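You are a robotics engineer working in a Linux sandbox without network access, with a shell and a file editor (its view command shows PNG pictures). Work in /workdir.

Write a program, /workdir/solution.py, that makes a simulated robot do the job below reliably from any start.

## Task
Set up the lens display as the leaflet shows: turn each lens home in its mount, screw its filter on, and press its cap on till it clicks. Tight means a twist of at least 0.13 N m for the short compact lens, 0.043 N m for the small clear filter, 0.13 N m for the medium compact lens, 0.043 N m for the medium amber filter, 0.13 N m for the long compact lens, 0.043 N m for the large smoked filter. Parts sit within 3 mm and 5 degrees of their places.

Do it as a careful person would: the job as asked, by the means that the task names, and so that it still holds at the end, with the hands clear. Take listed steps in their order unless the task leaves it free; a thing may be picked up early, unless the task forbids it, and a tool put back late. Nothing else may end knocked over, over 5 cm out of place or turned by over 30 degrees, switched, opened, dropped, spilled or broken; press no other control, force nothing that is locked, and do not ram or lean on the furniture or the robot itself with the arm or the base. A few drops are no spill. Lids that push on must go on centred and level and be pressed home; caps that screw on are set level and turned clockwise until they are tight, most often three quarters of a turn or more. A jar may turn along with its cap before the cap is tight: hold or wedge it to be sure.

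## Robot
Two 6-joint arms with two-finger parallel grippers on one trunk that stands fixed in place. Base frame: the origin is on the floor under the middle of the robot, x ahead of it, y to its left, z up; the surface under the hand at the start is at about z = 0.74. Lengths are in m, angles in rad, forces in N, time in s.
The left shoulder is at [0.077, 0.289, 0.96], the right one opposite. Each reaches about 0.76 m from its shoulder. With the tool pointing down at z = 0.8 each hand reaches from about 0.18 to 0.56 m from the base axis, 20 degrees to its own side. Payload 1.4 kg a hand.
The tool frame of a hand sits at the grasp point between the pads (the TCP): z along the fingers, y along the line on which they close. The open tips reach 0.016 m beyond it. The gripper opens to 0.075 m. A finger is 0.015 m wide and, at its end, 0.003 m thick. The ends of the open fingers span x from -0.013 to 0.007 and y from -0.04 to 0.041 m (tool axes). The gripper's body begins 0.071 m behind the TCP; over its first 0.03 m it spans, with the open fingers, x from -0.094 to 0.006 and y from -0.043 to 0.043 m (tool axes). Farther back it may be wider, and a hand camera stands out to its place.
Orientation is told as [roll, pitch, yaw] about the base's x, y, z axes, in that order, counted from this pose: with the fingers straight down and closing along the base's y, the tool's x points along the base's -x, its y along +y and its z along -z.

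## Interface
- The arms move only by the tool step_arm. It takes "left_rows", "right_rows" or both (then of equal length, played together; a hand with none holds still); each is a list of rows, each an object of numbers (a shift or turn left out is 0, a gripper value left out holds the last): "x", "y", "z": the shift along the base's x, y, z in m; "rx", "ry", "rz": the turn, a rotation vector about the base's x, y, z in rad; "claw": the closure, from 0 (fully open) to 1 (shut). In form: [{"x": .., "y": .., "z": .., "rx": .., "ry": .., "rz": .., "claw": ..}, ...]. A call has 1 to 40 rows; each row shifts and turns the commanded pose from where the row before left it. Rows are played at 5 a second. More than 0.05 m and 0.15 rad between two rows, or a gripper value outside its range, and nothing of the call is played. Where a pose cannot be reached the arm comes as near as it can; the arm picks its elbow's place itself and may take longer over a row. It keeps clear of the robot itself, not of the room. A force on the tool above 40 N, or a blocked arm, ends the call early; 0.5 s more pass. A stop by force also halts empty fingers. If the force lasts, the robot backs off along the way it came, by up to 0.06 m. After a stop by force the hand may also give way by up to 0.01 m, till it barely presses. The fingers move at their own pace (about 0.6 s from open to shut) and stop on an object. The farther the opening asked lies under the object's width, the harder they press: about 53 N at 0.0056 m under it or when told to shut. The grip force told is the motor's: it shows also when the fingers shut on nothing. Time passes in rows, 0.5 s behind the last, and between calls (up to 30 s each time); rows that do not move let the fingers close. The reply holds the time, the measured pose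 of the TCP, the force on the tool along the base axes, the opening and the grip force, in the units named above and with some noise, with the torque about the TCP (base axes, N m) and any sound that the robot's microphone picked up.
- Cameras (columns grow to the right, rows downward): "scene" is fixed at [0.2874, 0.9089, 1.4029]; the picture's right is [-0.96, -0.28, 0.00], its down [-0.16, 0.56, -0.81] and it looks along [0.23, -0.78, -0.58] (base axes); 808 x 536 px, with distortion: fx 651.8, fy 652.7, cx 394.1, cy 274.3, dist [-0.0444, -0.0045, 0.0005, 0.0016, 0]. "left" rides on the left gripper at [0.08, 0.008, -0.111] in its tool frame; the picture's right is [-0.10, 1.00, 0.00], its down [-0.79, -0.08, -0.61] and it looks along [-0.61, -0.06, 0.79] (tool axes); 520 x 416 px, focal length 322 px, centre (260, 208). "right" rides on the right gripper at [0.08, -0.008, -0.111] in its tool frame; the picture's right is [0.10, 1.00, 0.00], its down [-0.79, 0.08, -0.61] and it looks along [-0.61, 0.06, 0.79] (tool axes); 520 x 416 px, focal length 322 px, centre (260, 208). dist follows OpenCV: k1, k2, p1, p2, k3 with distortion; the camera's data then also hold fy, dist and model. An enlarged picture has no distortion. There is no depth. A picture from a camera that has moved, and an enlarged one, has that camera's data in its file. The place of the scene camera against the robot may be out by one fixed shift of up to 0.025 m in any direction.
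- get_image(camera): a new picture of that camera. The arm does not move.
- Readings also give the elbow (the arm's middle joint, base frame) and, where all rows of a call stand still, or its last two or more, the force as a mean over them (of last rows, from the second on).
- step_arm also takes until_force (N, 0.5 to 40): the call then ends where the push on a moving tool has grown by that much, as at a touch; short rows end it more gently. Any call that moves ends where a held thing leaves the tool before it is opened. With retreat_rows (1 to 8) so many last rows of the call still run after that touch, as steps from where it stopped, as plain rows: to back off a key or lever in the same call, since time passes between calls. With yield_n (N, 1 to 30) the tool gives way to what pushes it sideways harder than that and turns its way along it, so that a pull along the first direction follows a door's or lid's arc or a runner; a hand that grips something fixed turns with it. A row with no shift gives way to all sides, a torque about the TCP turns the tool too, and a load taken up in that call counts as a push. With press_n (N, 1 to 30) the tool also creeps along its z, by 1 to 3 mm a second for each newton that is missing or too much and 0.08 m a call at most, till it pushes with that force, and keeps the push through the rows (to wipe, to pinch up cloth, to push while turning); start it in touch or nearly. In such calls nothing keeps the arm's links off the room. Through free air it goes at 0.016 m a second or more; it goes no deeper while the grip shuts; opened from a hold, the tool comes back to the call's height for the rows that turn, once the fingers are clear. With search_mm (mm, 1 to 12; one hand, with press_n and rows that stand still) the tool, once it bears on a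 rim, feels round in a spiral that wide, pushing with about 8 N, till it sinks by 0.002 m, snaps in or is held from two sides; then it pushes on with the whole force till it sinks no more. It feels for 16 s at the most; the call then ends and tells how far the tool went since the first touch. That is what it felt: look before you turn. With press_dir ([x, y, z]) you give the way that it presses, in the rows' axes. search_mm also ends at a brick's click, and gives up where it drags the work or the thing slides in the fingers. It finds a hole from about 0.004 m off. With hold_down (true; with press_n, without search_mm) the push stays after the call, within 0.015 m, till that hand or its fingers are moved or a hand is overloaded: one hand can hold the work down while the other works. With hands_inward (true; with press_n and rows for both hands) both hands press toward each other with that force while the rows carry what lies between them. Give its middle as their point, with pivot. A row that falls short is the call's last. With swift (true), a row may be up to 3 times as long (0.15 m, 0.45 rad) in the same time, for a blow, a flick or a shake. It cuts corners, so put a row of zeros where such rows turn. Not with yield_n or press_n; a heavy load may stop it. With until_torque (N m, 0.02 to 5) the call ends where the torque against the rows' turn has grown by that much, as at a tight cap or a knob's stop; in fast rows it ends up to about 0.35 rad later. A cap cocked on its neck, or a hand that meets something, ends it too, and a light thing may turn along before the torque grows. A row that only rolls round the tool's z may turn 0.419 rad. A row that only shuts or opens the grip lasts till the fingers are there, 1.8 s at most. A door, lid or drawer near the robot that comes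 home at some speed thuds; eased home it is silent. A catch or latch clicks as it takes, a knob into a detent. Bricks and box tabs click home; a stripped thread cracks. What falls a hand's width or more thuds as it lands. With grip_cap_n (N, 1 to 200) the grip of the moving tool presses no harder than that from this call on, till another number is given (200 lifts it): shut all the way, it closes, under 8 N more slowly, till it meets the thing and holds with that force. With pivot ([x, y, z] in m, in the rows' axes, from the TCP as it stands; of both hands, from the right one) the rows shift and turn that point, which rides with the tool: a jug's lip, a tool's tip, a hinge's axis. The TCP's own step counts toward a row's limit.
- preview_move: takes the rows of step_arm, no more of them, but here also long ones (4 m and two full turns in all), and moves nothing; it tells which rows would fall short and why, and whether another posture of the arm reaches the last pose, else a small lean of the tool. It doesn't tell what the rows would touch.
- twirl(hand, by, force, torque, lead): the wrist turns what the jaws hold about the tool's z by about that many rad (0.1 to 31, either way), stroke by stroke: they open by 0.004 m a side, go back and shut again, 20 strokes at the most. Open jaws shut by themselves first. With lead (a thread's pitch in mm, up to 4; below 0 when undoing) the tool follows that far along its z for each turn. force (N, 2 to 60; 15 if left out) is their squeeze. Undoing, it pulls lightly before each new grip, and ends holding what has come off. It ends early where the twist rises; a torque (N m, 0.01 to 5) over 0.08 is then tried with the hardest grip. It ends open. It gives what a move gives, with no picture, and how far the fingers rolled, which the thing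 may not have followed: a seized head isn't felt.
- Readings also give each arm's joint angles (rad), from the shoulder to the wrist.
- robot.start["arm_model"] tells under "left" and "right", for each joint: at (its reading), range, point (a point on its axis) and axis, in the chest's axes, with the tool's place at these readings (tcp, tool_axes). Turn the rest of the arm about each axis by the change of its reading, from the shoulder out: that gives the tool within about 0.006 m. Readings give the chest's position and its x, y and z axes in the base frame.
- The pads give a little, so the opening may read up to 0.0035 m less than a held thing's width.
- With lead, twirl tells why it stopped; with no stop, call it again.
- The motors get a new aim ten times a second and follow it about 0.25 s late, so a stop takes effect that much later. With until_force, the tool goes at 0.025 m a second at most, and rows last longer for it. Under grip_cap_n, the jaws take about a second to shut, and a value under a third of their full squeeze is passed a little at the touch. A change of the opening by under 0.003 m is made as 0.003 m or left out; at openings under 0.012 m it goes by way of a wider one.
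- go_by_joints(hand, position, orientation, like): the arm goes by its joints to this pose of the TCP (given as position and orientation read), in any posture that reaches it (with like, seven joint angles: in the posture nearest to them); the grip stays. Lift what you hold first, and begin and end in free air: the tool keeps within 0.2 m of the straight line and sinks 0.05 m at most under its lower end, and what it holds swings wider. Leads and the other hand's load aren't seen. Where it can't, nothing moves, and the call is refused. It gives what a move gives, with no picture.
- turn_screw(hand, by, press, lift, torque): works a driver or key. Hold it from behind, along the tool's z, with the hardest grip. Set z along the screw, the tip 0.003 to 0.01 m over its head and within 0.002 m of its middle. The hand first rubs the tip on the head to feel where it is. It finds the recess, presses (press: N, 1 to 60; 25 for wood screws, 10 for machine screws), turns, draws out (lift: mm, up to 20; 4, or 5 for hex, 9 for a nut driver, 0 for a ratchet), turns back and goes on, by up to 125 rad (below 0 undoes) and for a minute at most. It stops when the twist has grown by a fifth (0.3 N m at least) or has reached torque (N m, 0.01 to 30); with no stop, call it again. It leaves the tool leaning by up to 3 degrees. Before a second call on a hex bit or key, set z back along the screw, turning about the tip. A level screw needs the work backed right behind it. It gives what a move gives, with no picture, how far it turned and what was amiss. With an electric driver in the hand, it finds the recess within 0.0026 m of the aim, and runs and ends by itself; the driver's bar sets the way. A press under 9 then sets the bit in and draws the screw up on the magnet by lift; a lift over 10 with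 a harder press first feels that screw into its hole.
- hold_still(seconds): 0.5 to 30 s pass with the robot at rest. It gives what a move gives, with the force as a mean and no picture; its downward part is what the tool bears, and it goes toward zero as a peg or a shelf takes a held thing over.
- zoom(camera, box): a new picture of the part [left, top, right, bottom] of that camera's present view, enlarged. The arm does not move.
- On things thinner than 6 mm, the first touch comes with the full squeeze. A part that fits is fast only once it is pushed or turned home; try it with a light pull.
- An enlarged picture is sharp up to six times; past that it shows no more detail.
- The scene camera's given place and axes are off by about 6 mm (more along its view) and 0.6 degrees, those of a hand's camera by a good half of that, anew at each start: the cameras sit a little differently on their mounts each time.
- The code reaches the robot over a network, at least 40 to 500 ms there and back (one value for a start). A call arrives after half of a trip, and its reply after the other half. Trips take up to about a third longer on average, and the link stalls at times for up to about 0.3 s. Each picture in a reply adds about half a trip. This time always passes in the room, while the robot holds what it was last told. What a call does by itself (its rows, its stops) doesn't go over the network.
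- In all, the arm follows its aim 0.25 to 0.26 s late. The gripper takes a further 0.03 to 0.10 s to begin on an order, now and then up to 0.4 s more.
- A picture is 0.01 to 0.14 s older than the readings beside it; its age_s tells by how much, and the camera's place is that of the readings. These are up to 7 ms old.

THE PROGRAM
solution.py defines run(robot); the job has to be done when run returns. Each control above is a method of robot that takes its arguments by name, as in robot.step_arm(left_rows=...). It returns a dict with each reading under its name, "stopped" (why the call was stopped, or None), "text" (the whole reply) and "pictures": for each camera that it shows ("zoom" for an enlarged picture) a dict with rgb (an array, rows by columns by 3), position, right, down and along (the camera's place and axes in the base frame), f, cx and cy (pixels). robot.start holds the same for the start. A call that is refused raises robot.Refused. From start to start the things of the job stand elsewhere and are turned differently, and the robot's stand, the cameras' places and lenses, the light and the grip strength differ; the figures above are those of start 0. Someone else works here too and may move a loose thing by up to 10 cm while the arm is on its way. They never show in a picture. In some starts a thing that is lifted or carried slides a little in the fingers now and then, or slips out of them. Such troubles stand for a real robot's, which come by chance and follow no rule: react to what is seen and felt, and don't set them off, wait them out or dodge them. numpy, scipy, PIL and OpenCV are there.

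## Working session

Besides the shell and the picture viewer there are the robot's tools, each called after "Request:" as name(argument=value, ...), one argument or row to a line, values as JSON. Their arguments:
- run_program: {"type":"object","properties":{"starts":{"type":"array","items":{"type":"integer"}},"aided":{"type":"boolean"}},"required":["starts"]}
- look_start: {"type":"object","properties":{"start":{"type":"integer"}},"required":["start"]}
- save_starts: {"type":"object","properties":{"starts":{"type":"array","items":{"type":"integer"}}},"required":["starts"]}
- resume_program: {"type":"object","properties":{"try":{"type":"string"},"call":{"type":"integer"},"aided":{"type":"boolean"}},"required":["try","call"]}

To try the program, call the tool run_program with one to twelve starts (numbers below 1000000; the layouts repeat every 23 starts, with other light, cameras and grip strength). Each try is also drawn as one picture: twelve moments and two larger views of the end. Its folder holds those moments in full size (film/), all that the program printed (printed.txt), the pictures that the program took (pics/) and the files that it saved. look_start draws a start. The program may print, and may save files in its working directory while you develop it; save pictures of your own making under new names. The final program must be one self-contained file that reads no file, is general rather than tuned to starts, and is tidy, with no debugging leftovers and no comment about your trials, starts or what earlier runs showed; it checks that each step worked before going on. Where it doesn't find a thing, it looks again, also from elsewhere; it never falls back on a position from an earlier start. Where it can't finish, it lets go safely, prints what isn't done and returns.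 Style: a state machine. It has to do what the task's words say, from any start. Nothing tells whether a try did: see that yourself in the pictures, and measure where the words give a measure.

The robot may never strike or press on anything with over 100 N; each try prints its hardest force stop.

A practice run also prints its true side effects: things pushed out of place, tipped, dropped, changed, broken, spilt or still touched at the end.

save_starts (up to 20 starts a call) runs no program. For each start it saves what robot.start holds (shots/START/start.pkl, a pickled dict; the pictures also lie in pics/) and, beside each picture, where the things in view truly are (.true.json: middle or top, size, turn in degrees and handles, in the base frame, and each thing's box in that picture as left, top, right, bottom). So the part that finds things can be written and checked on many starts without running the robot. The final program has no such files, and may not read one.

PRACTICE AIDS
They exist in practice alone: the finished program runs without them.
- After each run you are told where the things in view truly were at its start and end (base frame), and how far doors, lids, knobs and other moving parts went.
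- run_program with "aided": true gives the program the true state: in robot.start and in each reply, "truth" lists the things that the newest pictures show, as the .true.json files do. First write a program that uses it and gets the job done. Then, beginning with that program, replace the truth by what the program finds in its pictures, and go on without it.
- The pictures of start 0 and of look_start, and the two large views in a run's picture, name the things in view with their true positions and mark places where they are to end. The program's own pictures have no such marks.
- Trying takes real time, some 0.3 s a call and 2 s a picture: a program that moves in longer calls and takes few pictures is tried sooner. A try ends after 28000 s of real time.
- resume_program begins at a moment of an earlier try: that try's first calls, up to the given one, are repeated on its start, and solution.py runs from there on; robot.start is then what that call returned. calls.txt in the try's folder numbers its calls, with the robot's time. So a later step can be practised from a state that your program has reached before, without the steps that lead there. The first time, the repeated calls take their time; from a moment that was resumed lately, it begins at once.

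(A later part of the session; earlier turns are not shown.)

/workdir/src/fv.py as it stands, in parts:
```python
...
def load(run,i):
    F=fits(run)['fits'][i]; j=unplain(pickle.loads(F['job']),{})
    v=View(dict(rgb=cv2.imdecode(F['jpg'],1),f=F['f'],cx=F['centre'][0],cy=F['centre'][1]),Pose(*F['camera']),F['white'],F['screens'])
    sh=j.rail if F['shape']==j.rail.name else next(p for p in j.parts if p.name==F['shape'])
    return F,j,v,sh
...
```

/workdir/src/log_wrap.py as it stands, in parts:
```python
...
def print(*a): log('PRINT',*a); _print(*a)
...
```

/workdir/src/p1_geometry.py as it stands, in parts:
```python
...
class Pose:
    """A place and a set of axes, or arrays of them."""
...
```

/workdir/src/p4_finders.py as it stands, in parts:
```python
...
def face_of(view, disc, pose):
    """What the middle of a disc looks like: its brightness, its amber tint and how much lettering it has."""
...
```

```bash
cd /workdir/src; cat p6*.py; cat build.py; cat log_wrap.py; cat fv.py; cat ed.py
```

```text
# ---------------------------------------------------------------------------------------------------------------
# Choosing the arm, the grasp and the way
# ---------------------------------------------------------------------------------------------------------------

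HEADINGS = np.arange(36) * 10 * DEG
BACK_OFF, HOVER = 0.045, 0.05
DETOUR = 1.0


def lack(value, least, plenty):
    """0 where there is plenty, 1 at the least that will do, infinite below that."""
    return np.where(value < least, np.inf, np.clip((plenty - value) / (plenty - least), 0, 1) ** 2)


def upright(pose):
    return pose.axis[2] > math.cos(30 * DEG)


def squared(pose):
    """The pose of a round part without its turn about its own axis, and level if it nearly is."""
    return pointing(pose.p, UP if pose.axis[2] > math.cos(7 * DEG) else pose.axis)


def opening(part):
    return min(2 * part.radius + 0.02, OPEN)


def strain(arm, tools, gap, things, least_bend=0.2):
    """How awkward each tool pose is for the arm: 0 is easy, infinite will not do."""
    q = arm.joints(tools)
    room = np.minimum(q - JOINT_LOW, JOINT_HIGH - q)
    cost = (lack(room[..., [0, 1, 3, 4]].min(-1), 0.05, 0.3) + lack(room[..., 5], 0.08, 0.4)
            + lack(room[..., 2], least_bend, 0.8) + 0.1 * q[..., 5] ** 2 + 0.2 * (q[..., 4] - math.pi / 2) ** 2)
    usable = np.isfinite(cost)
    fingers, body = arm.clearances(tools[usable], gap, [Table, Leaflet, *things])
    cost[usable] += (lack(fingers[:, 0], 0.001, 0.003) + lack(fingers[:, 2:].min(1, initial=1), 0.003, 0.012)
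                     + 2 * lack(body[:, 0], 0.01, 0.045) + lack(body[:, 2:].min(1, initial=1), 0.006, 0.03)
                     + 20 * np.maximum(-body[:, 1], 0))
    return cost


def handling(arm, part, tools, things):
    """The strain of taking or releasing the part with these tool poses, with the ways there and away."""
    cost = strain(arm, tools, opening(part), things)
    usable = np.isfinite(cost)
    for way in (tools[usable].axis * -BACK_OFF, UP * HOVER):
        cost[usable] += 0.3 * strain(arm, tools[usable].shifted(way), opening(part), things, least_bend=0.05)
    return cost


class Grips:
    """Ways to hold a part: pairs of lean and depth, each at any heading."""

    def __init__(self, part, leans, depths, cost):
        self.part, (leans, depths) = part, grid(leans * DEG, depths)
        self.poses = part.grip(*np.broadcast_arrays(HEADINGS, leans[:, None], depths[:, None]))
        self.leans, self.depths, self.cost = leans, depths, cost(leans, depths)

    def costs(self, arm, places, things, wanted=True):
        """The cost for each place of the part, each grip and each heading; only for the wanted grips."""
        wanted = np.broadcast_to(wanted, self.leans.shape)
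        tools = Pose(places.p[..., None, None, :], places.R[..., None, None, :, :]) @ self.poses[wanted]
        cost = np.full(places.p.shape[:-1] + self.poses.p.shape[:-1], np.inf)
        if wanted.any():
            cost[..., wanted, :] = handling(arm, self.part, tools, things)
        return cost


def grips_from_above(part):
    if isinstance(part, Disc):
        return Grips(part, np.arange(0, 46, 5), [part.bite], lambda lean, depth: 1.5 * lean ** 2)
    return Grips(part, np.arange(0, 63, 4), [part.bite, 0.009], lambda lean, depth: lean ** 2 + 100 * (part.bite - depth))


def grips_from_aside(lens):
    return Grips(lens, np.arange(-140, 141, 10), lens.height * np.array([0.3, 0.5, 0.7]),
                 lambda lean, depth: 20 * (depth / lens.height - 0.5) ** 2)


class Move:
    """Take the part with this arm and grip and put it in this place on the table; with no place, on its seat."""

    def __init__(self, cost, arm, grip, place):
        self.cost, self.arm, self.grip, self.place = cost, arm, grip, place


def resting(part, spots, axes):
    """Poses of the part on the table, with its middle over each of the spots and its axis each of these ways."""
    poses = [pointing((spot + axis * part.height / 2) * [1, 1, 0] + UP * part.resting_height(axis), axis)
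             for spot in spots for axis in axes]
    return Pose([pose.p for pose in poses], [pose.R for pose in poses])


def apart_from(things, part):
    """The things, without the part and what it is to sit on."""
    stack = [part]
    while isinstance(stack[-1].base, Part):
        stack.append(stack[-1].base)
    return [thing for thing in things if thing not in stack]


def plan_move(arms, part, spots, things):
    """The first move of the easiest way to the seat: straight there, by way of a standing place on the table,
    or, for a lens that points the wrong way, by way of a lying place too. None if there is no way."""
    pose, things = squared(part.pose), [thing for thing in things if thing is not part]
    last = grips_from_above(part)
    first = last if upright(pose) or isinstance(part, Disc) else grips_from_aside(part)
    take = {arm: first.costs(arm, pose, things) + first.cost[:, None] for arm in arms}
    usable = {arm: np.isfinite(take[arm].min(-1)) for arm in arms}
    takers = [arm for arm in arms if usable[arm].any()]
    seat = {arm: last.costs(arm, part.seat(), apart_from(things, part), last.leans < 46 * DEG).min(-1) + last.cost
            for arm in arms}
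    moves = []

    def consider(arm, onward, places=None):
        cost = take[arm].min(-1) + onward
        if np.isfinite(cost.min()):
            place, grip = np.unravel_index(cost.argmin(), cost.shape)
            moves.append(Move(cost.min(), arm, first.poses[grip, take[arm][grip].argmin()],
                              None if places is None else places[place]))

    def putting(arm, grips, places, wanted):
        return grips.costs(arm, places, things, wanted).min(-1) + grips.cost + length(places.p - pose.p)[:, None]

    for arm in takers if first is last else ():
        consider(arm, seat[arm][None])
    if not takers or not len(spots) or any(move.cost < 2 * DETOUR for move in moves):
        return min(moves, key=lambda move: move.cost, default=None)

    standing = resting(part, spots, [UP])
    from_standing = DETOUR + length(standing.p - part.seat().p) + np.min(
        [(putting(arm, last, standing, np.isfinite(seat[arm])) + seat[arm]).min(-1) for arm in arms], 0)
    for arm in takers:
        consider(arm, putting(arm, first, standing, usable[arm]) + from_standing[:, None], standing)

    for arm in takers if first is not last and not any(move.cost < 6 * DETOUR for move in moves) else ():
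        handy = spots[np.argsort(np.abs(length(spots - SHOULDER[arm.hand]) - 0.48) + 0.2 * length(spots - pose.p))[:4]]
        lying, raising = resting(part, handy, spokes(8)), np.abs(first.leans) < 61 * DEG
        raised = (putting(arm, first, standing, raising) + from_standing[:, None]).min(0)
        at_lying = putting(arm, first, lying, usable[arm] | raising)
        consider(arm, at_lying + (at_lying + raised).min(-1, keepdims=True) + DETOUR, lying)
    return min(moves, key=lambda move: move.cost, default=None)


def plan_stroke(arms, part, things):
    """The arm and its grips, from start to end, for a long and easy clockwise stroke on the seated part."""
    strokes = []
    for arm, lean in itertools.product(arms, np.arange(0, 46, 5) * DEG):
        headings = arm.heading_to(part.pose.p) + np.arange(110, -111, -5) * DEG
        grips = part.grip(headings, lean + 0 * headings, part.bite)
        cost = strain(arm, Pose(part.pose.p) @ grips, opening(part), apart_from(things, part), least_bend=0.35)
        for start in range(len(headings) - 1):
            total = np.maximum.accumulate(cost[start:])[1:] + 1.5 / (headings[start] - headings[start + 1:])
            strokes.append((total.min() + 1.5 * lean ** 2, arm, grips[start:start + total.argmin() + 2]))
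    cost, arm, grips = min(strokes, key=lambda stroke: stroke[0])
    if not np.isfinite(cost):
        raise Trouble("no arm can turn it where it sits")
    return arm, grips


def plan_roll(arm, lens, things):
    """The pose of the shut fingers on top of a lying lens, and the level way that rolls it towards the arm."""
    way = unit(np.cross(lens.pose.axis, UP))
    way *= np.sign(way @ (SHOULDER[arm.hand] - lens.middle))
    over, along, heading, lean, roll = grid(np.array([30, 20, 10, 0]) * DEG, [-0.012, 0, 0.012], [-0.2, 0, 0.2],
                                            np.arange(40, 91, 5) * DEG, np.array([-90, 0, 90]) * DEG)
    tips = (lens.middle + np.outer(along, lens.pose.axis)
            + (lens.radius + 0.003) * (np.outer(np.cos(over), UP) - np.outer(np.sin(over), way)))
    R = tool_axes(arm.heading_to(lens.middle) + heading, lean) @ turn(UP, roll)
    tools = Pose(tips - R @ UP * Fingers.TIP, R)
    cost = strain(arm, tools, 0, [thing for thing in things if thing is not lens]) - 3 * over + 20 * np.abs(along) + lean
    if not np.isfinite(cost.min()):
        raise Trouble("it lies out of reach")
    best = cost.argmin()
    return tools[best], way * lens.radius * (over[best] + math.sin(over[best]) + 0.5)


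def vantage(arm, point, things, distance, lean=0.1, sideways=0.0):
    """A tool pose, near the wished one, from which the hand's camera shows the point clear of the fingers."""
    far, leans, turns = grid(distance + np.array([-0.03, 0, 0.03, 0.06, 0.1, 0.15, 0.22]), np.arange(-0.4, 0.95, 0.1),
                             sideways + np.arange(-0.6, 0.61, 0.2))
    R = tool_axes(arm.heading_to(point) + turns, leans)
    tools = Pose(point - R @ [-0.37, 0, 0.93] * far[:, None] - R @ arm.mount.p, R)
    cost = (strain(arm, tools, OPEN, things, least_bend=0.35) + lack(tools.p[:, 2], TABLE + 0.11, TABLE + 0.12)
            + 4 * np.abs(far - distance) + np.abs(leans - lean) + 0.6 * np.abs(turns - sideways))
    return tools[cost.argmin()] if np.isfinite(cost.min()) else None
"""build.py [final] [resume=RUN:call:state] [verbose=a,b] [extra=file] [parts=N]"""
import sys,glob,pickle,zlib,re
o=dict(a.split('=',1) if '=' in a else (a,1) for a in sys.argv[1:])
s=''.join(open(f).read() for f in sorted(glob.glob('/workdir/src/p[0-9]_*.py')))
if 'final' not in o:
    res=None
    if 'resume' in o:
        run,n,st=o['resume'].split(':'); S=pickle.load(open(glob.glob(f'/workdir/runs/{run}*/fits.pkl')[0],'rb'))['snap']; res=(int(n),st,zlib.compress(S[int(n),st]))
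    job=s[s.index('    # States: getting to know'):]; states=[n for n in re.findall(r'\n    def (\w+)\(self\):',job)]
    s+='\nRESUME=%r\nVERBOSE=%r\nSTATES=%r\n'%(res,o.get('verbose','').split(','),states)+open('/workdir/src/log_wrap.py').read()
    if 'parts' in o: s+='''
def halt_(j):
    if len(j.waiting)<=9-%s: raise Halt
wrap(Job,'next_part',before=halt_)
'''%o['parts']
    if 'extra' in o: s+=open(o['extra']).read()
compile(s,'s','exec'); open('/workdir/solution.py','w').write(s); print(len(s.split('\n')),'lines')


# ======== development logging (not part of the final program) ========
import pickle, time, traceback, zlib
NAMES={'short lens':'short compact lens','medium lens':'medium compact lens','long lens':'long compact lens','clear filter':'small clear filter','amber filter':'medium amber filter','smoked filter':'large smoked filter','small cap':'small pinch cap','medium cap':'medium pinch cap','large cap':'large pinch cap','lens display rail':'lens display rail'}
LOGF=[]; FITS=[]; TRUTH={}; CUR={'n':0,'clock':0,'job':None}; SNAP={}
def mm(v): return '['+' '.join('%.1f'%(x*1000) for x in np.ravel(v))+']'
def log(*a): LOGF.append('%4d %6.1f '%(CUR['n'],CUR['clock'])+' '.join(str(x) for x in a))
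class Spy:
    def __init__(s,robot): s._r=robot; s.start=robot.start; s.Refused=robot.Refused
    def __getattr__(s,name):
        f=getattr(s._r,name)
        def call(**k):
            r=f(**k); CUR['n']+=1; CUR['clock']=r.get('clock',CUR['clock'])
            for t in r.get('truth') or []: TRUTH[t['name']]=t
            tx=r.get('text','')
            if name=='step_arm':
                h='left' if 'left_rows' in k else 'right'
                snd=[l for l in tx.split('\n') if any(w in l.lower() for w in ('sound','click','thud','crack','heard'))]
                if r['stopped'] or snd: log('      !',r['stopped'],snd)
                if CUR.get('verbose'): log('        rows',len(k[h+'_rows']),'F',r[h+'_ft_force'],'T',r[h+'_wrist_torque'],'gap',r[h+'_finger_gap'],'z %.4f'%r[h+'_position'][2])
            return r
        return call
def wrap(cls,name,after=None,before=None):
    f=getattr(cls,name)
    def g(self,*a,**k):
        n=CUR['n']; b=before(self,*a,**k) if before else None
        r=f(self,*a,**k)
        if after: after(self,r,CUR['n']-n,b,*a,**k)
        return r
    g.__name__=name; setattr(cls,name,g)
def tr(p):
    t=TRUTH.get(NAMES[p.name]); return '' if not t else 'true %s tilt %s yaw %s'%(mm(t['centre']),t['tilt'],t['yaw'])
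def snap(j):
    r=[a.robot for a in j.arms]; pics=j.pictures; j.robot=None; j.pictures=[]
    for a in j.arms: a.robot=None; a.reply={k:v for k,v in a.reply.items() if k!='pictures'}; a.lens.rgb=None
    b=pickle.dumps(plain(j,{})); j.robot=r[0]; j.pictures=pics
    for a in j.arms: a.robot=r[0]
    return b
def plain(o,memo):
    if id(o) in memo: return memo[id(o)]
    if isinstance(o,(Job,Arm,Part,Rail,Pose,Move,View)):
        d={'__cls':type(o).__name__}; memo[id(o)]=d
        for k,v in o.__dict__.items():
            if not callable(v): d[k]=plain(v,memo)
        return d
    if isinstance(o,list): return [plain(x,memo) for x in o]
    if isinstance(o,tuple): return tuple(plain(x,memo) for x in o)
    return o
def unplain(o,memo):
    if id(o) in memo: return memo[id(o)]
    if isinstance(o,dict) and '__cls' in o:
        x=object.__new__(globals()[o['__cls']]); memo[id(o)]=x
        for k,v in o.items():
            if k!='__cls': setattr(x,k,unplain(v,memo))
        return x
    if isinstance(o,list): return [unplain(x,memo) for x in o]
    if isinstance(o,tuple): return tuple(unplain(x,memo) for x in o)
    return o
def enter(name):
    def before(j):
        p=j.part; log('==',name,p.name if p else '',j.arm.hand if j.arm else '',(mm(p.middle) if p.pose is not None else 'nowhere')+' '+tr(p) if p else '')
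        CUR['verbose']=name in VERBOSE
        if name not in ('survey','calibrate'): SNAP[CUR['n'],name]=snap(j)
    return before
for s_ in STATES: wrap(Job,s_,before=enter(s_))
def after_plan(j,r,n,b):
    m=j.move
    if m: log('   move',m.arm.hand,'lean %.0f cost %.1f'%(math.acos(-m.grip.axis[2])/DEG*np.sign(1e-6-m.grip.R[2,0]),m.cost),'seat' if m.place is None else mm(m.place.p)+str(m.place.axis.round(1)),'spots',len(j.free()))
wrap(Job,'plan',after_plan)
def after_cal(j,r,n,b):
    for a in j.arms: log('   ',a.hand,(a.offsets/DEG).round(1),mm(a.shift))
    for p in j.parts: log('   ',p.name,'nowhere' if p.pose is None else mm(p.middle)+str(p.pose.axis.round(2)),tr(p))
    pickle.dump([(a.hand,p) for a,p in j.pictures],open('survey.pkl','wb'))
wrap(Job,'calibrate',after_cal)
_fit_pose=fit_pose; LAST=[]
def fit_pose(*a,**k):
    f=_fit_pose(*a,**k); LAST.append(f); return f
def keep(view,j,**k):
    FITS.append(dict(n=CUR['n'],jpg=cv2.imencode('.png',view.rgb)[1],f=view.f,centre=view.centre,camera=(view.camera.p,view.camera.R),white=view.white,screens=view.screens,job=snap(j),**k))
def after_match(j,r,n,b,view,shape,guess,reach,spread):
    f=max(LAST,key=Fit.count); held=j.arm.held is shape and not shape.seated
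    log('    match#%d'%len(FITS),shape.name,'held' if held else '','OK' if r else 'FAIL','%.2f %d'%(f.share(),f.count()),'d',mm(f.pose.p-guess.p),'tilt %.1f'%(angle_between(f.pose.axis,guess.axis)/DEG))
    keep(view,j,kind='match',shape=shape.name,guess=(guess.p,guess.R),fit=(f.pose.p,f.pose.R),reach=reach,spread=spread,ok=r is not None)
wrap(Job,'match',after_match,lambda *a,**k:LAST.clear())
def after_search(j,r,n,b,views,wanted):
    if len(views)==1:
        p=wanted[0]; log('    search#%d'%len(FITS),p.name,'nowhere' if p.pose is None else mm(p.middle)+str(p.pose.axis.round(2)),tr(p))
        keep(views[0],j,kind='search',shape=p.name,fit=None if p.pose is None else (p.pose.p,p.pose.R),ok=p.pose is not None)
    LAST.clear()
wrap(Job,'search',after_search)
def after_settle(a,r,n,b,goal,across,height,point=np.zeros(3)): log('    settle',b,'->',mm(a.pose@point-goal@point),'rot %.1f'%(length(a.pose.gap_to(goal)[3:])/DEG),'calls',n)
wrap(Arm,'settle',after_settle,lambda a,goal,across,height,point=np.zeros(3):mm(a.pose@point-goal@point))
wrap(Arm,'lower',lambda a,r,n,b,goal,push:log('    lower',mm(a.pose.p-goal.p),'rot %.1f'%(length(a.pose.gap_to(goal)[3:])/DEG),'calls',n))
wrap(Arm,'set_gap',lambda a,r,n,b,gap,squeeze=None:log('    grip',mm(a.gap),a.reply[a.hand+'_grasp_force'],'moved',mm(a.pose.p-b)) if gap==0 else None,lambda a,*x,**k:a.pose.p)
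def after_follow(a,r,n,b,poses,load=None,**o):
    if 'until_torque' in o: log('    stroke %.0f of %.0f'%(-rotvec(a.pose.R@b.R.T)[2]/DEG,-rotvec(poses.R[-1]@b.R.T)[2]/DEG),'lean %.0f'%(math.acos(-b.axis[2])/DEG),'off',mm(a.pose.p-poses.p[-1]),'T',a.reply[a.hand+'_wrist_torque'],'F',a.reply[a.hand+'_ft_force'],'gap',mm(a.gap))
wrap(Arm,'follow',after_follow,lambda a,*x,**k:a.pose)
wrap(Arm,'press',lambda a,r,n,b,load,rows=2,at=None:log('    press',load[:3],'moved',mm(a.pose.p-at.p),'rot %.1f'%(length(a.pose.gap_to(at)[3:])/DEG),'F',a.reply[a.hand+'_ft_force'],'gap',mm(a.gap)) if at is not None else None)
_print=print
def print(*a): log('PRINT',*a); _print(*a)
class Halt(Exception): pass
def run(robot):
    spy=Spy(robot); j=Job(spy) if RESUME is None else unplain(pickle.loads(zlib.decompress(RESUME[2])),{})
    try:
        if RESUME is None: j.run()
        else:
            CUR['n']=RESUME[0]; j.robot=spy
            for a in j.arms: a.robot=spy
            j.survey=getattr(j,RESUME[1]); j.run()
    except Halt: log('halt')
    except Exception: log(traceback.format_exc()); _print(traceback.format_exc()[-600:])
    open('log.txt','w').write('\n'.join(LOGF)+'\n'); pickle.dump(dict(fits=FITS,snap=SNAP),open('fits.pkl','wb'))
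"""fv.py RUN idx,idx,... [cols] : draws logged fits"""
from dv import *
import zlib
def unplain(o,memo):
    if id(o) in memo: return memo[id(o)]
    if isinstance(o,dict) and '__cls' in o:
        x=object.__new__(globals()[o['__cls']]); memo[id(o)]=x
        for k,v in o.items():
            if k!='__cls': setattr(x,k,unplain(v,memo))
        return x
    if isinstance(o,list): return [unplain(x,memo) for x in o]
    if isinstance(o,tuple): return tuple(unplain(x,memo) for x in o)
    return o
_C={}
def fits(run):
    if run not in _C:
        a,b=run.split('_'); _C.clear(); _C[run]=pickle.load(open(f'/workdir/runs/{int(a):03d}_start{b}/fits.pkl','rb'))
    return _C[run]
def load(run,i):
    F=fits(run)['fits'][i]; j=unplain(pickle.loads(F['job']),{})
    v=View(dict(rgb=cv2.imdecode(F['jpg'],1),f=F['f'],cx=F['centre'][0],cy=F['centre'][1]),Pose(*F['camera']),F['white'],F['screens'])
    sh=j.rail if F['shape']==j.rail.name else next(p for p in j.parts if p.name==F['shape'])
    return F,j,v,sh
def state(run,n,st): return unplain(pickle.loads(fits(run)['snap'][n,st]),{})
if __name__=='__main__':
    ims=[];lab=[]; raw='raw' in sys.argv
    for a in sys.argv[1:]:
        if ':' not in a: continue
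        run,idx=a.split(':')
        for i in idx.split(','):
            F,j,v,sh=load(run,int(i)); oth=[p for p in j.parts if p.pose is not None and not (isinstance(sh,Lens) and p in sh.riders())]
            im=draw(v,[] if F['fit'] is None or raw else [(sh,Pose(*F['fit']))],others=oth,blind=not raw)
            ims.append(cv2.resize(im,(520,416))); lab.append(f"{run}#{i} {F['shape']} {F['ok']}")
    mont(ims,'../v/a.png',min(3,len(ims)),1.0,lab)
def sub(f,a,b,n=1):
    import glob
    f=glob.glob('/workdir/src/'+f+'*.py')[0]
    s=open(f).read(); assert s.count(a)>=1,(f,a[:80]); assert n==0 or s.count(a)==1,('many',a[:80]); open(f,'w').write(s.replace(a,b))
def between(f,a,b,new):
    import glob
    f=glob.glob('/workdir/src/'+f+'*.py')[0]
    s=open(f).read(); i=s.index(a); k=s.index(b,i+1) if b else len(s); open(f,'w').write(s[:i]+new+s[k:])
```

```bash
cd /workdir/runs; ls | tail -30; awk '/== (plan|pick|find) clear filter/{f=1} f' 024_start10/log.txt | cut -c1-170 | head -150
```

```text
021_start6
021_start7
021_start8
021_start9
022_start1
022_start12
022_start14
022_start2
022_start21
022_start3
022_start6
022_start9
023_start0
023_start16
023_start19
023_start20
024_start10
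024_start16
024_start20
024_start22
025_start16
025_start20
025_start22
026_start16
027_start16
027_start22
028_start16
029_start16
029_start20
029_start22
 318  406.6 == plan clear filter left [523.3 -228.5 757.6] true [516.0 -228.0 759.0] tilt 0 yaw -84.0
 318  406.6    move right lean 5 cost 2.7 [360.0 -180.0 749.5][0. 0. 1.] spots 74
 318  406.6 == pick clear filter left [523.3 -228.5 757.6] true [516.0 -228.0 759.0] tilt 0 yaw -84.0
 321  415.7     match#52 clear filter  OK 0.88 128 d [-2.7 -2.8 -0.1] tilt 0.7
 322  416.7     settle [1.9 -0.6 2.2] -> [1.9 -0.6 2.2] rot 0.6 calls 0
 324  418.3     match#53 clear filter  OK 0.84 121 d [-0.4 -0.6 -0.1] tilt 1.0
 332  425.0     settle [-1.3 -0.7 1.4] -> [-2.1 0.8 -0.9] rot 0.3 calls 8
 333  426.6     grip [40.6] 31.8 moved [-0.7 0.5 0.3]
 334  428.7 == set_down clear filter right [520.1 -231.9 757.4] true [513.0 -228.0 800.0] tilt 1 yaw -85.0
 336  430.9     match#54 clear filter held OK 0.97 117 d [-0.1 -0.2 0.8] tilt 1.0
 341  436.3     lower [0.0 -1.1 -3.9] rot 0.3 calls 4
 344  439.5 == plan clear filter right [360.0 -181.1 743.8] true [357.0 -180.0 745.0] tilt 0 yaw -75.0
 344  439.5    move left lean 30 cost 1.0 seat spots 69
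 344  439.5 == pick clear filter right [360.0 -181.1 743.8] true [357.0 -180.0 745.0] tilt 0 yaw -75.0
 347  450.3     match#55 clear filter  OK 0.87 116 d [0.5 0.9 5.5] tilt 1.2
 347  450.3 == find clear filter left [360.0 -181.1 743.8] true [357.0 -180.0 745.0] tilt 0 yaw -75.0
 350  461.2     search#56 clear filter [362.3 -180.9 744.5][-0.01 -0.01  1.  ] true [357.0 -180.0 745.0] tilt 0 yaw -75.0
 350  461.2 == plan clear filter right [362.3 -180.9 744.5] true [357.0 -180.0 745.0] tilt 0 yaw -75.0
 350  461.2    move left lean 30 cost 1.0 seat spots 69
 350  461.2 == pick clear filter right [362.3 -180.9 744.5] true [357.0 -180.0 745.0] tilt 0 yaw -75.0
 353  472.1     match#57 clear filter  OK 0.89 117 d [-2.0 0.1 4.7] tilt 1.3
 353  472.1 == find clear filter left [362.3 -180.9 744.5] true [357.0 -180.0 745.0] tilt 0 yaw -75.0
 356  483.0     search#58 clear filter [362.0 -181.1 744.4][-0.01 -0.01  1.  ] true [357.0 -180.0 745.0] tilt 0 yaw -75.0
 356  483.0 == plan clear filter right [362.0 -181.1 744.4] true [357.0 -180.0 745.0] tilt 0 yaw -75.0
 356  483.0    move left lean 30 cost 1.0 seat spots 69
 356  483.0 == pick clear filter right [362.0 -181.1 744.4] true [357.0 -180.0 745.0] tilt 0 yaw -75.0
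 359  494.0     match#59 clear filter  OK 0.91 120 d [-1.8 0.9 5.1] tilt 1.2
 359  494.0 == find clear filter left [362.0 -181.1 744.4] true [357.0 -180.0 745.0] tilt 0 yaw -75.0
 362  504.8     search#60 clear filter [362.2 -181.4 744.5][-0.01 -0.01  1.  ] true [357.0 -180.0 745.0] tilt 0 yaw -75.0
 362  504.8 == plan clear filter right [362.2 -181.4 744.5] true [357.0 -180.0 745.0] tilt 0 yaw -75.0
 362  504.8    move left lean 30 cost 1.0 seat spots 69
 362  504.8 == pick clear filter right [362.2 -181.4 744.5] true [357.0 -180.0 745.0] tilt 0 yaw -75.0
 365  515.8     match#61 clear filter  OK 0.89 117 d [-2.0 1.0 5.1] tilt 1.2
 365  515.8 == find clear filter left [362.2 -181.4 744.5] true [357.0 -180.0 745.0] tilt 0 yaw -75.0
 368  526.7     search#62 clear filter [362.2 -181.3 744.4][-0.01 -0.01  1.  ] true [357.0 -180.0 745.0] tilt 0 yaw -75.0
 368  526.7 == plan clear filter right [362.2 -181.3 744.4] true [357.0 -180.0 745.0] tilt 0 yaw -75.0
 368  526.7    move left lean 30 cost 1.0 seat spots 69
 368  526.7 == pick clear filter right [362.2 -181.3 744.4] true [357.0 -180.0 745.0] tilt 0 yaw -75.0
 371  537.6     match#63 clear filter  OK 0.89 118 d [-1.9 1.2 5.1] tilt 1.1
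 371  537.6 == find clear filter left [362.2 -181.3 744.4] true [357.0 -180.0 745.0] tilt 0 yaw -75.0
 374  548.5     search#64 clear filter [362.2 -181.3 744.4][-0.01 -0.01  1.  ] true [357.0 -180.0 745.0] tilt 0 yaw -75.0
 374  548.5 == plan clear filter right [362.2 -181.3 744.4] true [357.0 -180.0 745.0] tilt 0 yaw -75.0
 374  548.5    move left lean 30 cost 1.0 seat spots 69
 374  548.5 == pick clear filter right [362.2 -181.3 744.4] true [357.0 -180.0 745.0] tilt 0 yaw -75.0
 377  559.5     match#65 clear filter  OK 0.88 118 d [-1.3 1.3 4.4] tilt 1.2
 377  559.5 == find clear filter left [362.2 -181.3 744.4] true [357.0 -180.0 745.0] tilt 0 yaw -75.0
 380  570.4     search#66 clear filter [362.1 -181.0 744.4][-0.01 -0.01  1.  ] true [357.0 -180.0 745.0] tilt 0 yaw -75.0
 380  570.4 == plan clear filter right [362.1 -181.0 744.4] true [357.0 -180.0 745.0] tilt 0 yaw -75.0
 380  570.4    move left lean 30 cost 1.0 seat spots 69
 380  570.4 == pick clear filter right [362.1 -181.0 744.4] true [357.0 -180.0 745.0] tilt 0 yaw -75.0
 383  581.4     match#67 clear filter  OK 0.90 120 d [-1.6 0.9 4.9] tilt 1.1
 383  581.4 == find clear filter left [362.1 -181.0 744.4] true [357.0 -180.0 745.0] tilt 0 yaw -75.0
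 386  592.3     search#68 clear filter [361.9 -181.3 745.2][-0.01 -0.01  1.  ] true [357.0 -180.0 745.0] tilt 0 yaw -75.0
 386  592.3 == plan clear filter right [361.9 -181.3 745.2] true [357.0 -180.0 745.0] tilt 0 yaw -75.0
 386  592.3    move left lean 30 cost 1.0 seat spots 69
 386  592.3 == pick clear filter right [361.9 -181.3 745.2] true [357.0 -180.0 745.0] tilt 0 yaw -75.0
 389  603.3     match#69 clear filter  OK 0.90 121 d [-1.7 1.4 4.3] tilt 1.1
 389  603.3 == find clear filter left [361.9 -181.3 745.2] true [357.0 -180.0 745.0] tilt 0 yaw -75.0
 392  614.2     search#70 clear filter [362.3 -181.7 744.1][-0.01 -0.01  1.  ] true [357.0 -180.0 745.0] tilt 0 yaw -75.0
 392  614.2 == plan clear filter right [362.3 -181.7 744.1] true [357.0 -180.0 745.0] tilt 0 yaw -75.0
 392  614.2    move left lean 30 cost 1.0 seat spots 69
 392  614.2 == pick clear filter right [362.3 -181.7 744.1] true [357.0 -180.0 745.0] tilt 0 yaw -75.0
 395  625.2     match#71 clear filter  OK 0.90 120 d [-1.6 1.1 5.3] tilt 1.1
 395  625.2 == find clear filter left [362.3 -181.7 744.1] true [357.0 -180.0 745.0] tilt 0 yaw -75.0
 398  636.1     search#72 clear filter [362.2 -181.5 744.4][-0.01 -0.01  1.  ] true [357.0 -180.0 745.0] tilt 0 yaw -75.0
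 398  636.1 == plan clear filter right [362.2 -181.5 744.4] true [357.0 -180.0 745.0] tilt 0 yaw -75.0
 398  636.1    move left lean 30 cost 1.0 seat spots 69
 398  636.1 == pick clear filter right [362.2 -181.5 744.4] true [357.0 -180.0 745.0] tilt 0 yaw -75.0
 401  647.0     match#73 clear filter  OK 0.89 118 d [-1.9 1.0 4.7] tilt 1.2
 401  647.0 == find clear filter left [362.2 -181.5 744.4] true [357.0 -180.0 745.0] tilt 0 yaw -75.0
 404  657.9     search#74 clear filter [362.0 -181.0 744.6][-0.01 -0.01  1.  ] true [357.0 -180.0 745.0] tilt 0 yaw -75.0
 404  657.9 == plan clear filter right [362.0 -181.0 744.6] true [357.0 -180.0 745.0] tilt 0 yaw -75.0
 404  657.9    move left lean 30 cost 1.0 seat spots 69
 404  657.9 == pick clear filter right [362.0 -181.0 744.6] true [357.0 -180.0 745.0] tilt 0 yaw -75.0
 407  668.9     match#75 clear filter  OK 0.88 118 d [-1.5 0.9 4.8] tilt 1.2
 407  668.9 == find clear filter left [362.0 -181.0 744.6] true [357.0 -180.0 745.0] tilt 0 yaw -75.0
 410  679.8     search#76 clear filter [362.1 -181.3 744.5][-0.01 -0.01  1.  ] true [357.0 -180.0 745.0] tilt 0 yaw -75.0
 410  679.8 == plan clear filter right [362.1 -181.3 744.5] true [357.0 -180.0 745.0] tilt 0 yaw -75.0
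 410  679.8    move left lean 30 cost 1.0 seat spots 69
 410  679.8 == pick clear filter right [362.1 -181.3 744.5] true [357.0 -180.0 745.0] tilt 0 yaw -75.0
 413  690.8     match#77 clear filter  OK 0.90 120 d [-1.6 1.2 4.6] tilt 1.1
 413  690.8 == find clear filter left [362.1 -181.3 744.5] true [357.0 -180.0 745.0] tilt 0 yaw -75.0
 416  701.6     search#78 clear filter [362.4 -181.4 744.3][-0.01 -0.01  1.  ] true [357.0 -180.0 745.0] tilt 0 yaw -75.0
 416  701.6 == plan clear filter right [362.4 -181.4 744.3] true [357.0 -180.0 745.0] tilt 0 yaw -75.0
 416  701.6    move left lean 30 cost 1.0 seat spots 69
 416  701.6 == pick clear filter right [362.4 -181.4 744.3] true [357.0 -180.0 745.0] tilt 0 yaw -75.0
 419  712.6     match#79 clear filter  OK 0.87 115 d [-2.1 1.2 4.9] tilt 1.2
 419  712.6 == find clear filter left [362.4 -181.4 744.3] true [357.0 -180.0 745.0] tilt 0 yaw -75.0
 422  723.6     search#80 clear filter [361.9 -180.9 744.3][-0.01 -0.01  1.  ] true [357.0 -180.0 745.0] tilt 0 yaw -75.0
 422  723.6 == plan clear filter right [361.9 -180.9 744.3] true [357.0 -180.0 745.0] tilt 0 yaw -75.0
 422  723.6    move left lean 30 cost 1.0 seat spots 69
 422  723.6 == pick clear filter right [361.9 -180.9 744.3] true [357.0 -180.0 745.0] tilt 0 yaw -75.0
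 425  734.5     match#81 clear filter  OK 0.88 118 d [-1.4 0.6 4.8] tilt 1.2
 425  734.5 == find clear filter left [361.9 -180.9 744.3] true [357.0 -180.0 745.0] tilt 0 yaw -75.0
 428  745.5     search#82 clear filter [362.3 -180.8 743.9][-0.02 -0.01  1.  ] true [357.0 -180.0 745.0] tilt 0 yaw -75.0
 428  745.5 == plan clear filter right [362.3 -180.8 743.9] true [357.0 -180.0 745.0] tilt 0 yaw -75.0
 428  745.5    move left lean 30 cost 1.0 seat spots 69
 428  745.5 == pick clear filter right [362.3 -180.8 743.9] true [357.0 -180.0 745.0] tilt 0 yaw -75.0
 431  756.4     match#83 clear filter  OK 0.91 120 d [-1.8 0.6 5.6] tilt 1.1
 431  756.4 == find clear filter left [362.3 -180.8 743.9] true [357.0 -180.0 745.0] tilt 0 yaw -75.0
 434  767.3     search#84 clear filter [362.0 -181.0 744.5][-0.01 -0.01  1.  ] true [357.0 -180.0 745.0] tilt 0 yaw -75.0
 434  767.3 == plan clear filter right [362.0 -181.0 744.5] true [357.0 -180.0 745.0] tilt 0 yaw -75.0
 434  767.3    move left lean 30 cost 1.0 seat spots 69
 434  767.3 == pick clear filter right [362.0 -181.0 744.5] true [357.0 -180.0 745.0] tilt 0 yaw -75.0
 437  778.3     match#85 clear filter  OK 0.91 121 d [-1.9 0.7 4.8] tilt 1.1
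 437  778.3 == find clear filter left [362.0 -181.0 744.5] true [357.0 -180.0 745.0] tilt 0 yaw -75.0
 440  789.1     search#86 clear filter [362.2 -181.0 744.1][-0.01 -0.01  1.  ] true [357.0 -180.0 745.0] tilt 0 yaw -75.0
 440  789.1 == plan clear filter right [362.2 -181.0 744.1] true [357.0 -180.0 745.0] tilt 0 yaw -75.0
 440  789.1    move left lean 30 cost 1.0 seat spots 69
 440  789.1 == pick clear filter right [362.2 -181.0 744.1] true [357.0 -180.0 745.0] tilt 0 yaw -75.0
 443  800.1     match#87 clear filter  OK 0.90 121 d [-2.0 0.8 5.2] tilt 1.2
 443  800.1 == find clear filter left [362.2 -181.0 744.1] true [357.0 -180.0 745.0] tilt 0 yaw -75.0
 446  811.0     search#88 clear filter [362.1 -181.4 744.0][-0.01 -0.01  1.  ] true [357.0 -180.0 745.0] tilt 0 yaw -75.0
 446  811.0 == plan clear filter right [362.1 -181.4 744.0] true [357.0 -180.0 745.0] tilt 0 yaw -75.0
 446  811.0    move left lean 30 cost 1.0 seat spots 69
 446  811.0 == pick clear filter right [362.1 -181.4 744.0] true [357.0 -180.0 745.0] tilt 0 yaw -75.0
 449  821.9     match#89 clear filter  OK 0.89 118 d [-1.8 1.1 5.1] tilt 1.2
 449  821.9 == find clear filter left [362.1 -181.4 744.0] true [357.0 -180.0 745.0] tilt 0 yaw -75.0
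 452  832.8     search#90 clear filter [362.0 -181.2 744.6][-0.01 -0.01  1.  ] true [357.0 -180.0 745.0] tilt 0 yaw -75.0
 452  832.8 == plan clear filter right [362.0 -181.2 744.6] true [357.0 -180.0 745.0] tilt 0 yaw -75.0
 452  832.8    move left lean 30 cost 1.0 seat spots 69
 452  832.8 == pick clear filter right [362.0 -181.2 744.6] true [357.0 -180.0 745.0] tilt 0 yaw -75.0
 455  843.8     match#91 clear filter  OK 0.90 120 d [-1.5 1.0 4.4] tilt 1.1
 455  843.8 == find clear filter left [362.0 -181.2 744.6] true [357.0 -180.0 745.0] tilt 0 yaw -75.0
 458  854.6     search#92 clear filter [362.0 -181.0 744.2][-0.01 -0.01  1.  ] true [357.0 -180.0 745.0] tilt 0 yaw -75.0
 458  854.6 == plan clear filter right [362.0 -181.0 744.2] true [357.0 -180.0 745.0] tilt 0 yaw -75.0
 458  854.6    move left lean 30 cost 1.0 seat spots 69
 458  854.6 == pick clear filter right [362.0 -181.0 744.2] true [357.0 -180.0 745.0] tilt 0 yaw -75.0
 461  865.6     match#93 clear filter  OK 0.87 117 d [-1.8 0.7 4.9] tilt 1.2
 461  865.6 == find clear filter left [362.0 -181.0 744.2] true [357.0 -180.0 745.0] tilt 0 yaw -75.0
 464  876.5     search#94 clear filter [362.3 -180.9 744.1][-0.01 -0.01  1.  ] true [357.0 -180.0 745.0] tilt 0 yaw -75.0
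 464  876.5 == plan clear filter right [362.3 -180.9 744.1] true [357.0 -180.0 745.0] tilt 0 yaw -75.0
 464  876.5    move left lean 30 cost 1.0 seat spots 69
 464  876.5 == pick clear filter right [362.3 -180.9 744.1] true [357.0 -180.0 745.0] tilt 0 yaw -75.0
 467  887.4     match#95 clear filter  OK 0.90 120 d [-1.8 0.7 5.2] tilt 1.1
 467  887.4 == find clear filter left [362.3 -180.9 744.1] true [357.0 -180.0 745.0] tilt 0 yaw -75.0
 470  898.3     search#96 clear filter [362.2 -181.2 744.3][-0.01 -0.01  1.  ] true [357.0 -180.0 745.0] tilt 0 yaw -75.0
 470  898.3 == plan clear filter right [362.2 -181.2 744.3] true [357.0 -180.0 745.0] tilt 0 yaw -75.0
 470  898.3    move left lean 30 cost 1.0 seat spots 69
 470  898.3 == pick clear filter right [362.2 -181.2 744.3] true [357.0 -180.0 745.0] tilt 0 yaw -75.0
 473  909.2     match#97 clear filter  OK 0.89 119 d [-1.5 0.8 5.0] tilt 1.1
 473  909.2 == find clear filter left [362.2 -181.2 744.3] true [357.0 -180.0 745.0] tilt 0 yaw -75.0
 476  920.1     search#98 clear filter [361.9 -181.1 744.7][-0.01 -0.01  1.  ] true [357.0 -180.0 745.0] tilt 0 yaw -75.0
 476  920.1 == plan clear filter right [361.9 -181.1 744.7] true [357.0 -180.0 745.0] tilt 0 yaw -75.0
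 476  920.1    move left lean 30 cost 1.0 seat spots 69
 476  920.1 == pick clear filter right [361.9 -181.1 744.7] true [357.0 -180.0 745.0] tilt 0 yaw -75.0
 479  931.1     match#99 clear filter  OK 0.88 118 d [-1.6 0.8 4.4] tilt 1.1
 479  931.1 == find clear filter left [361.9 -181.1 744.7] true [357.0 -180.0 745.0] tilt 0 yaw -75.0
 482  942.0     search#100 clear filter [361.6 -180.9 744.7][-0.01 -0.01  1.  ] true [357.0 -180.0 745.0] tilt 0 yaw -75.0
 482  942.0 == plan clear filter right [361.6 -180.9 744.7] true [357.0 -180.0 745.0] tilt 0 yaw -75.0
```

```bash
cd /workdir/src; python fv.py 24_10:55,56,54 raw; cat > t_face.py <<'E'
from fv import *
for i in (55,56,57,52,53):
    F,j,v,sh=load('24_10',i); print(i,face_of(v,sh,Pose(*F['fit'])),v.white, v.rgb.shape)
E
python t_face.py
```

```text
55 (np.float32(0.19314854), np.float32(0.0), np.float32(0.1005958)) [204. 195. 173.] (416, 520, 3)
56 (np.float32(0.45109504), np.float32(0.0), np.float32(0.036022037)) [147.  141.5 127.5] (416, 520, 3)
57 (np.float32(0.18093395), np.float32(0.0), np.float32(0.109573476)) [204. 195. 173.] (416, 520, 3)
52 (np.float32(0.8221029), np.float32(0.0), np.float32(0.024679994)) [147.  141.5 127.5] (416, 520, 3)
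53 (np.float32(0.2658508), np.float32(0.0), np.float32(0.098625116)) [147.  141.5 127.5] (416, 520, 3)
```

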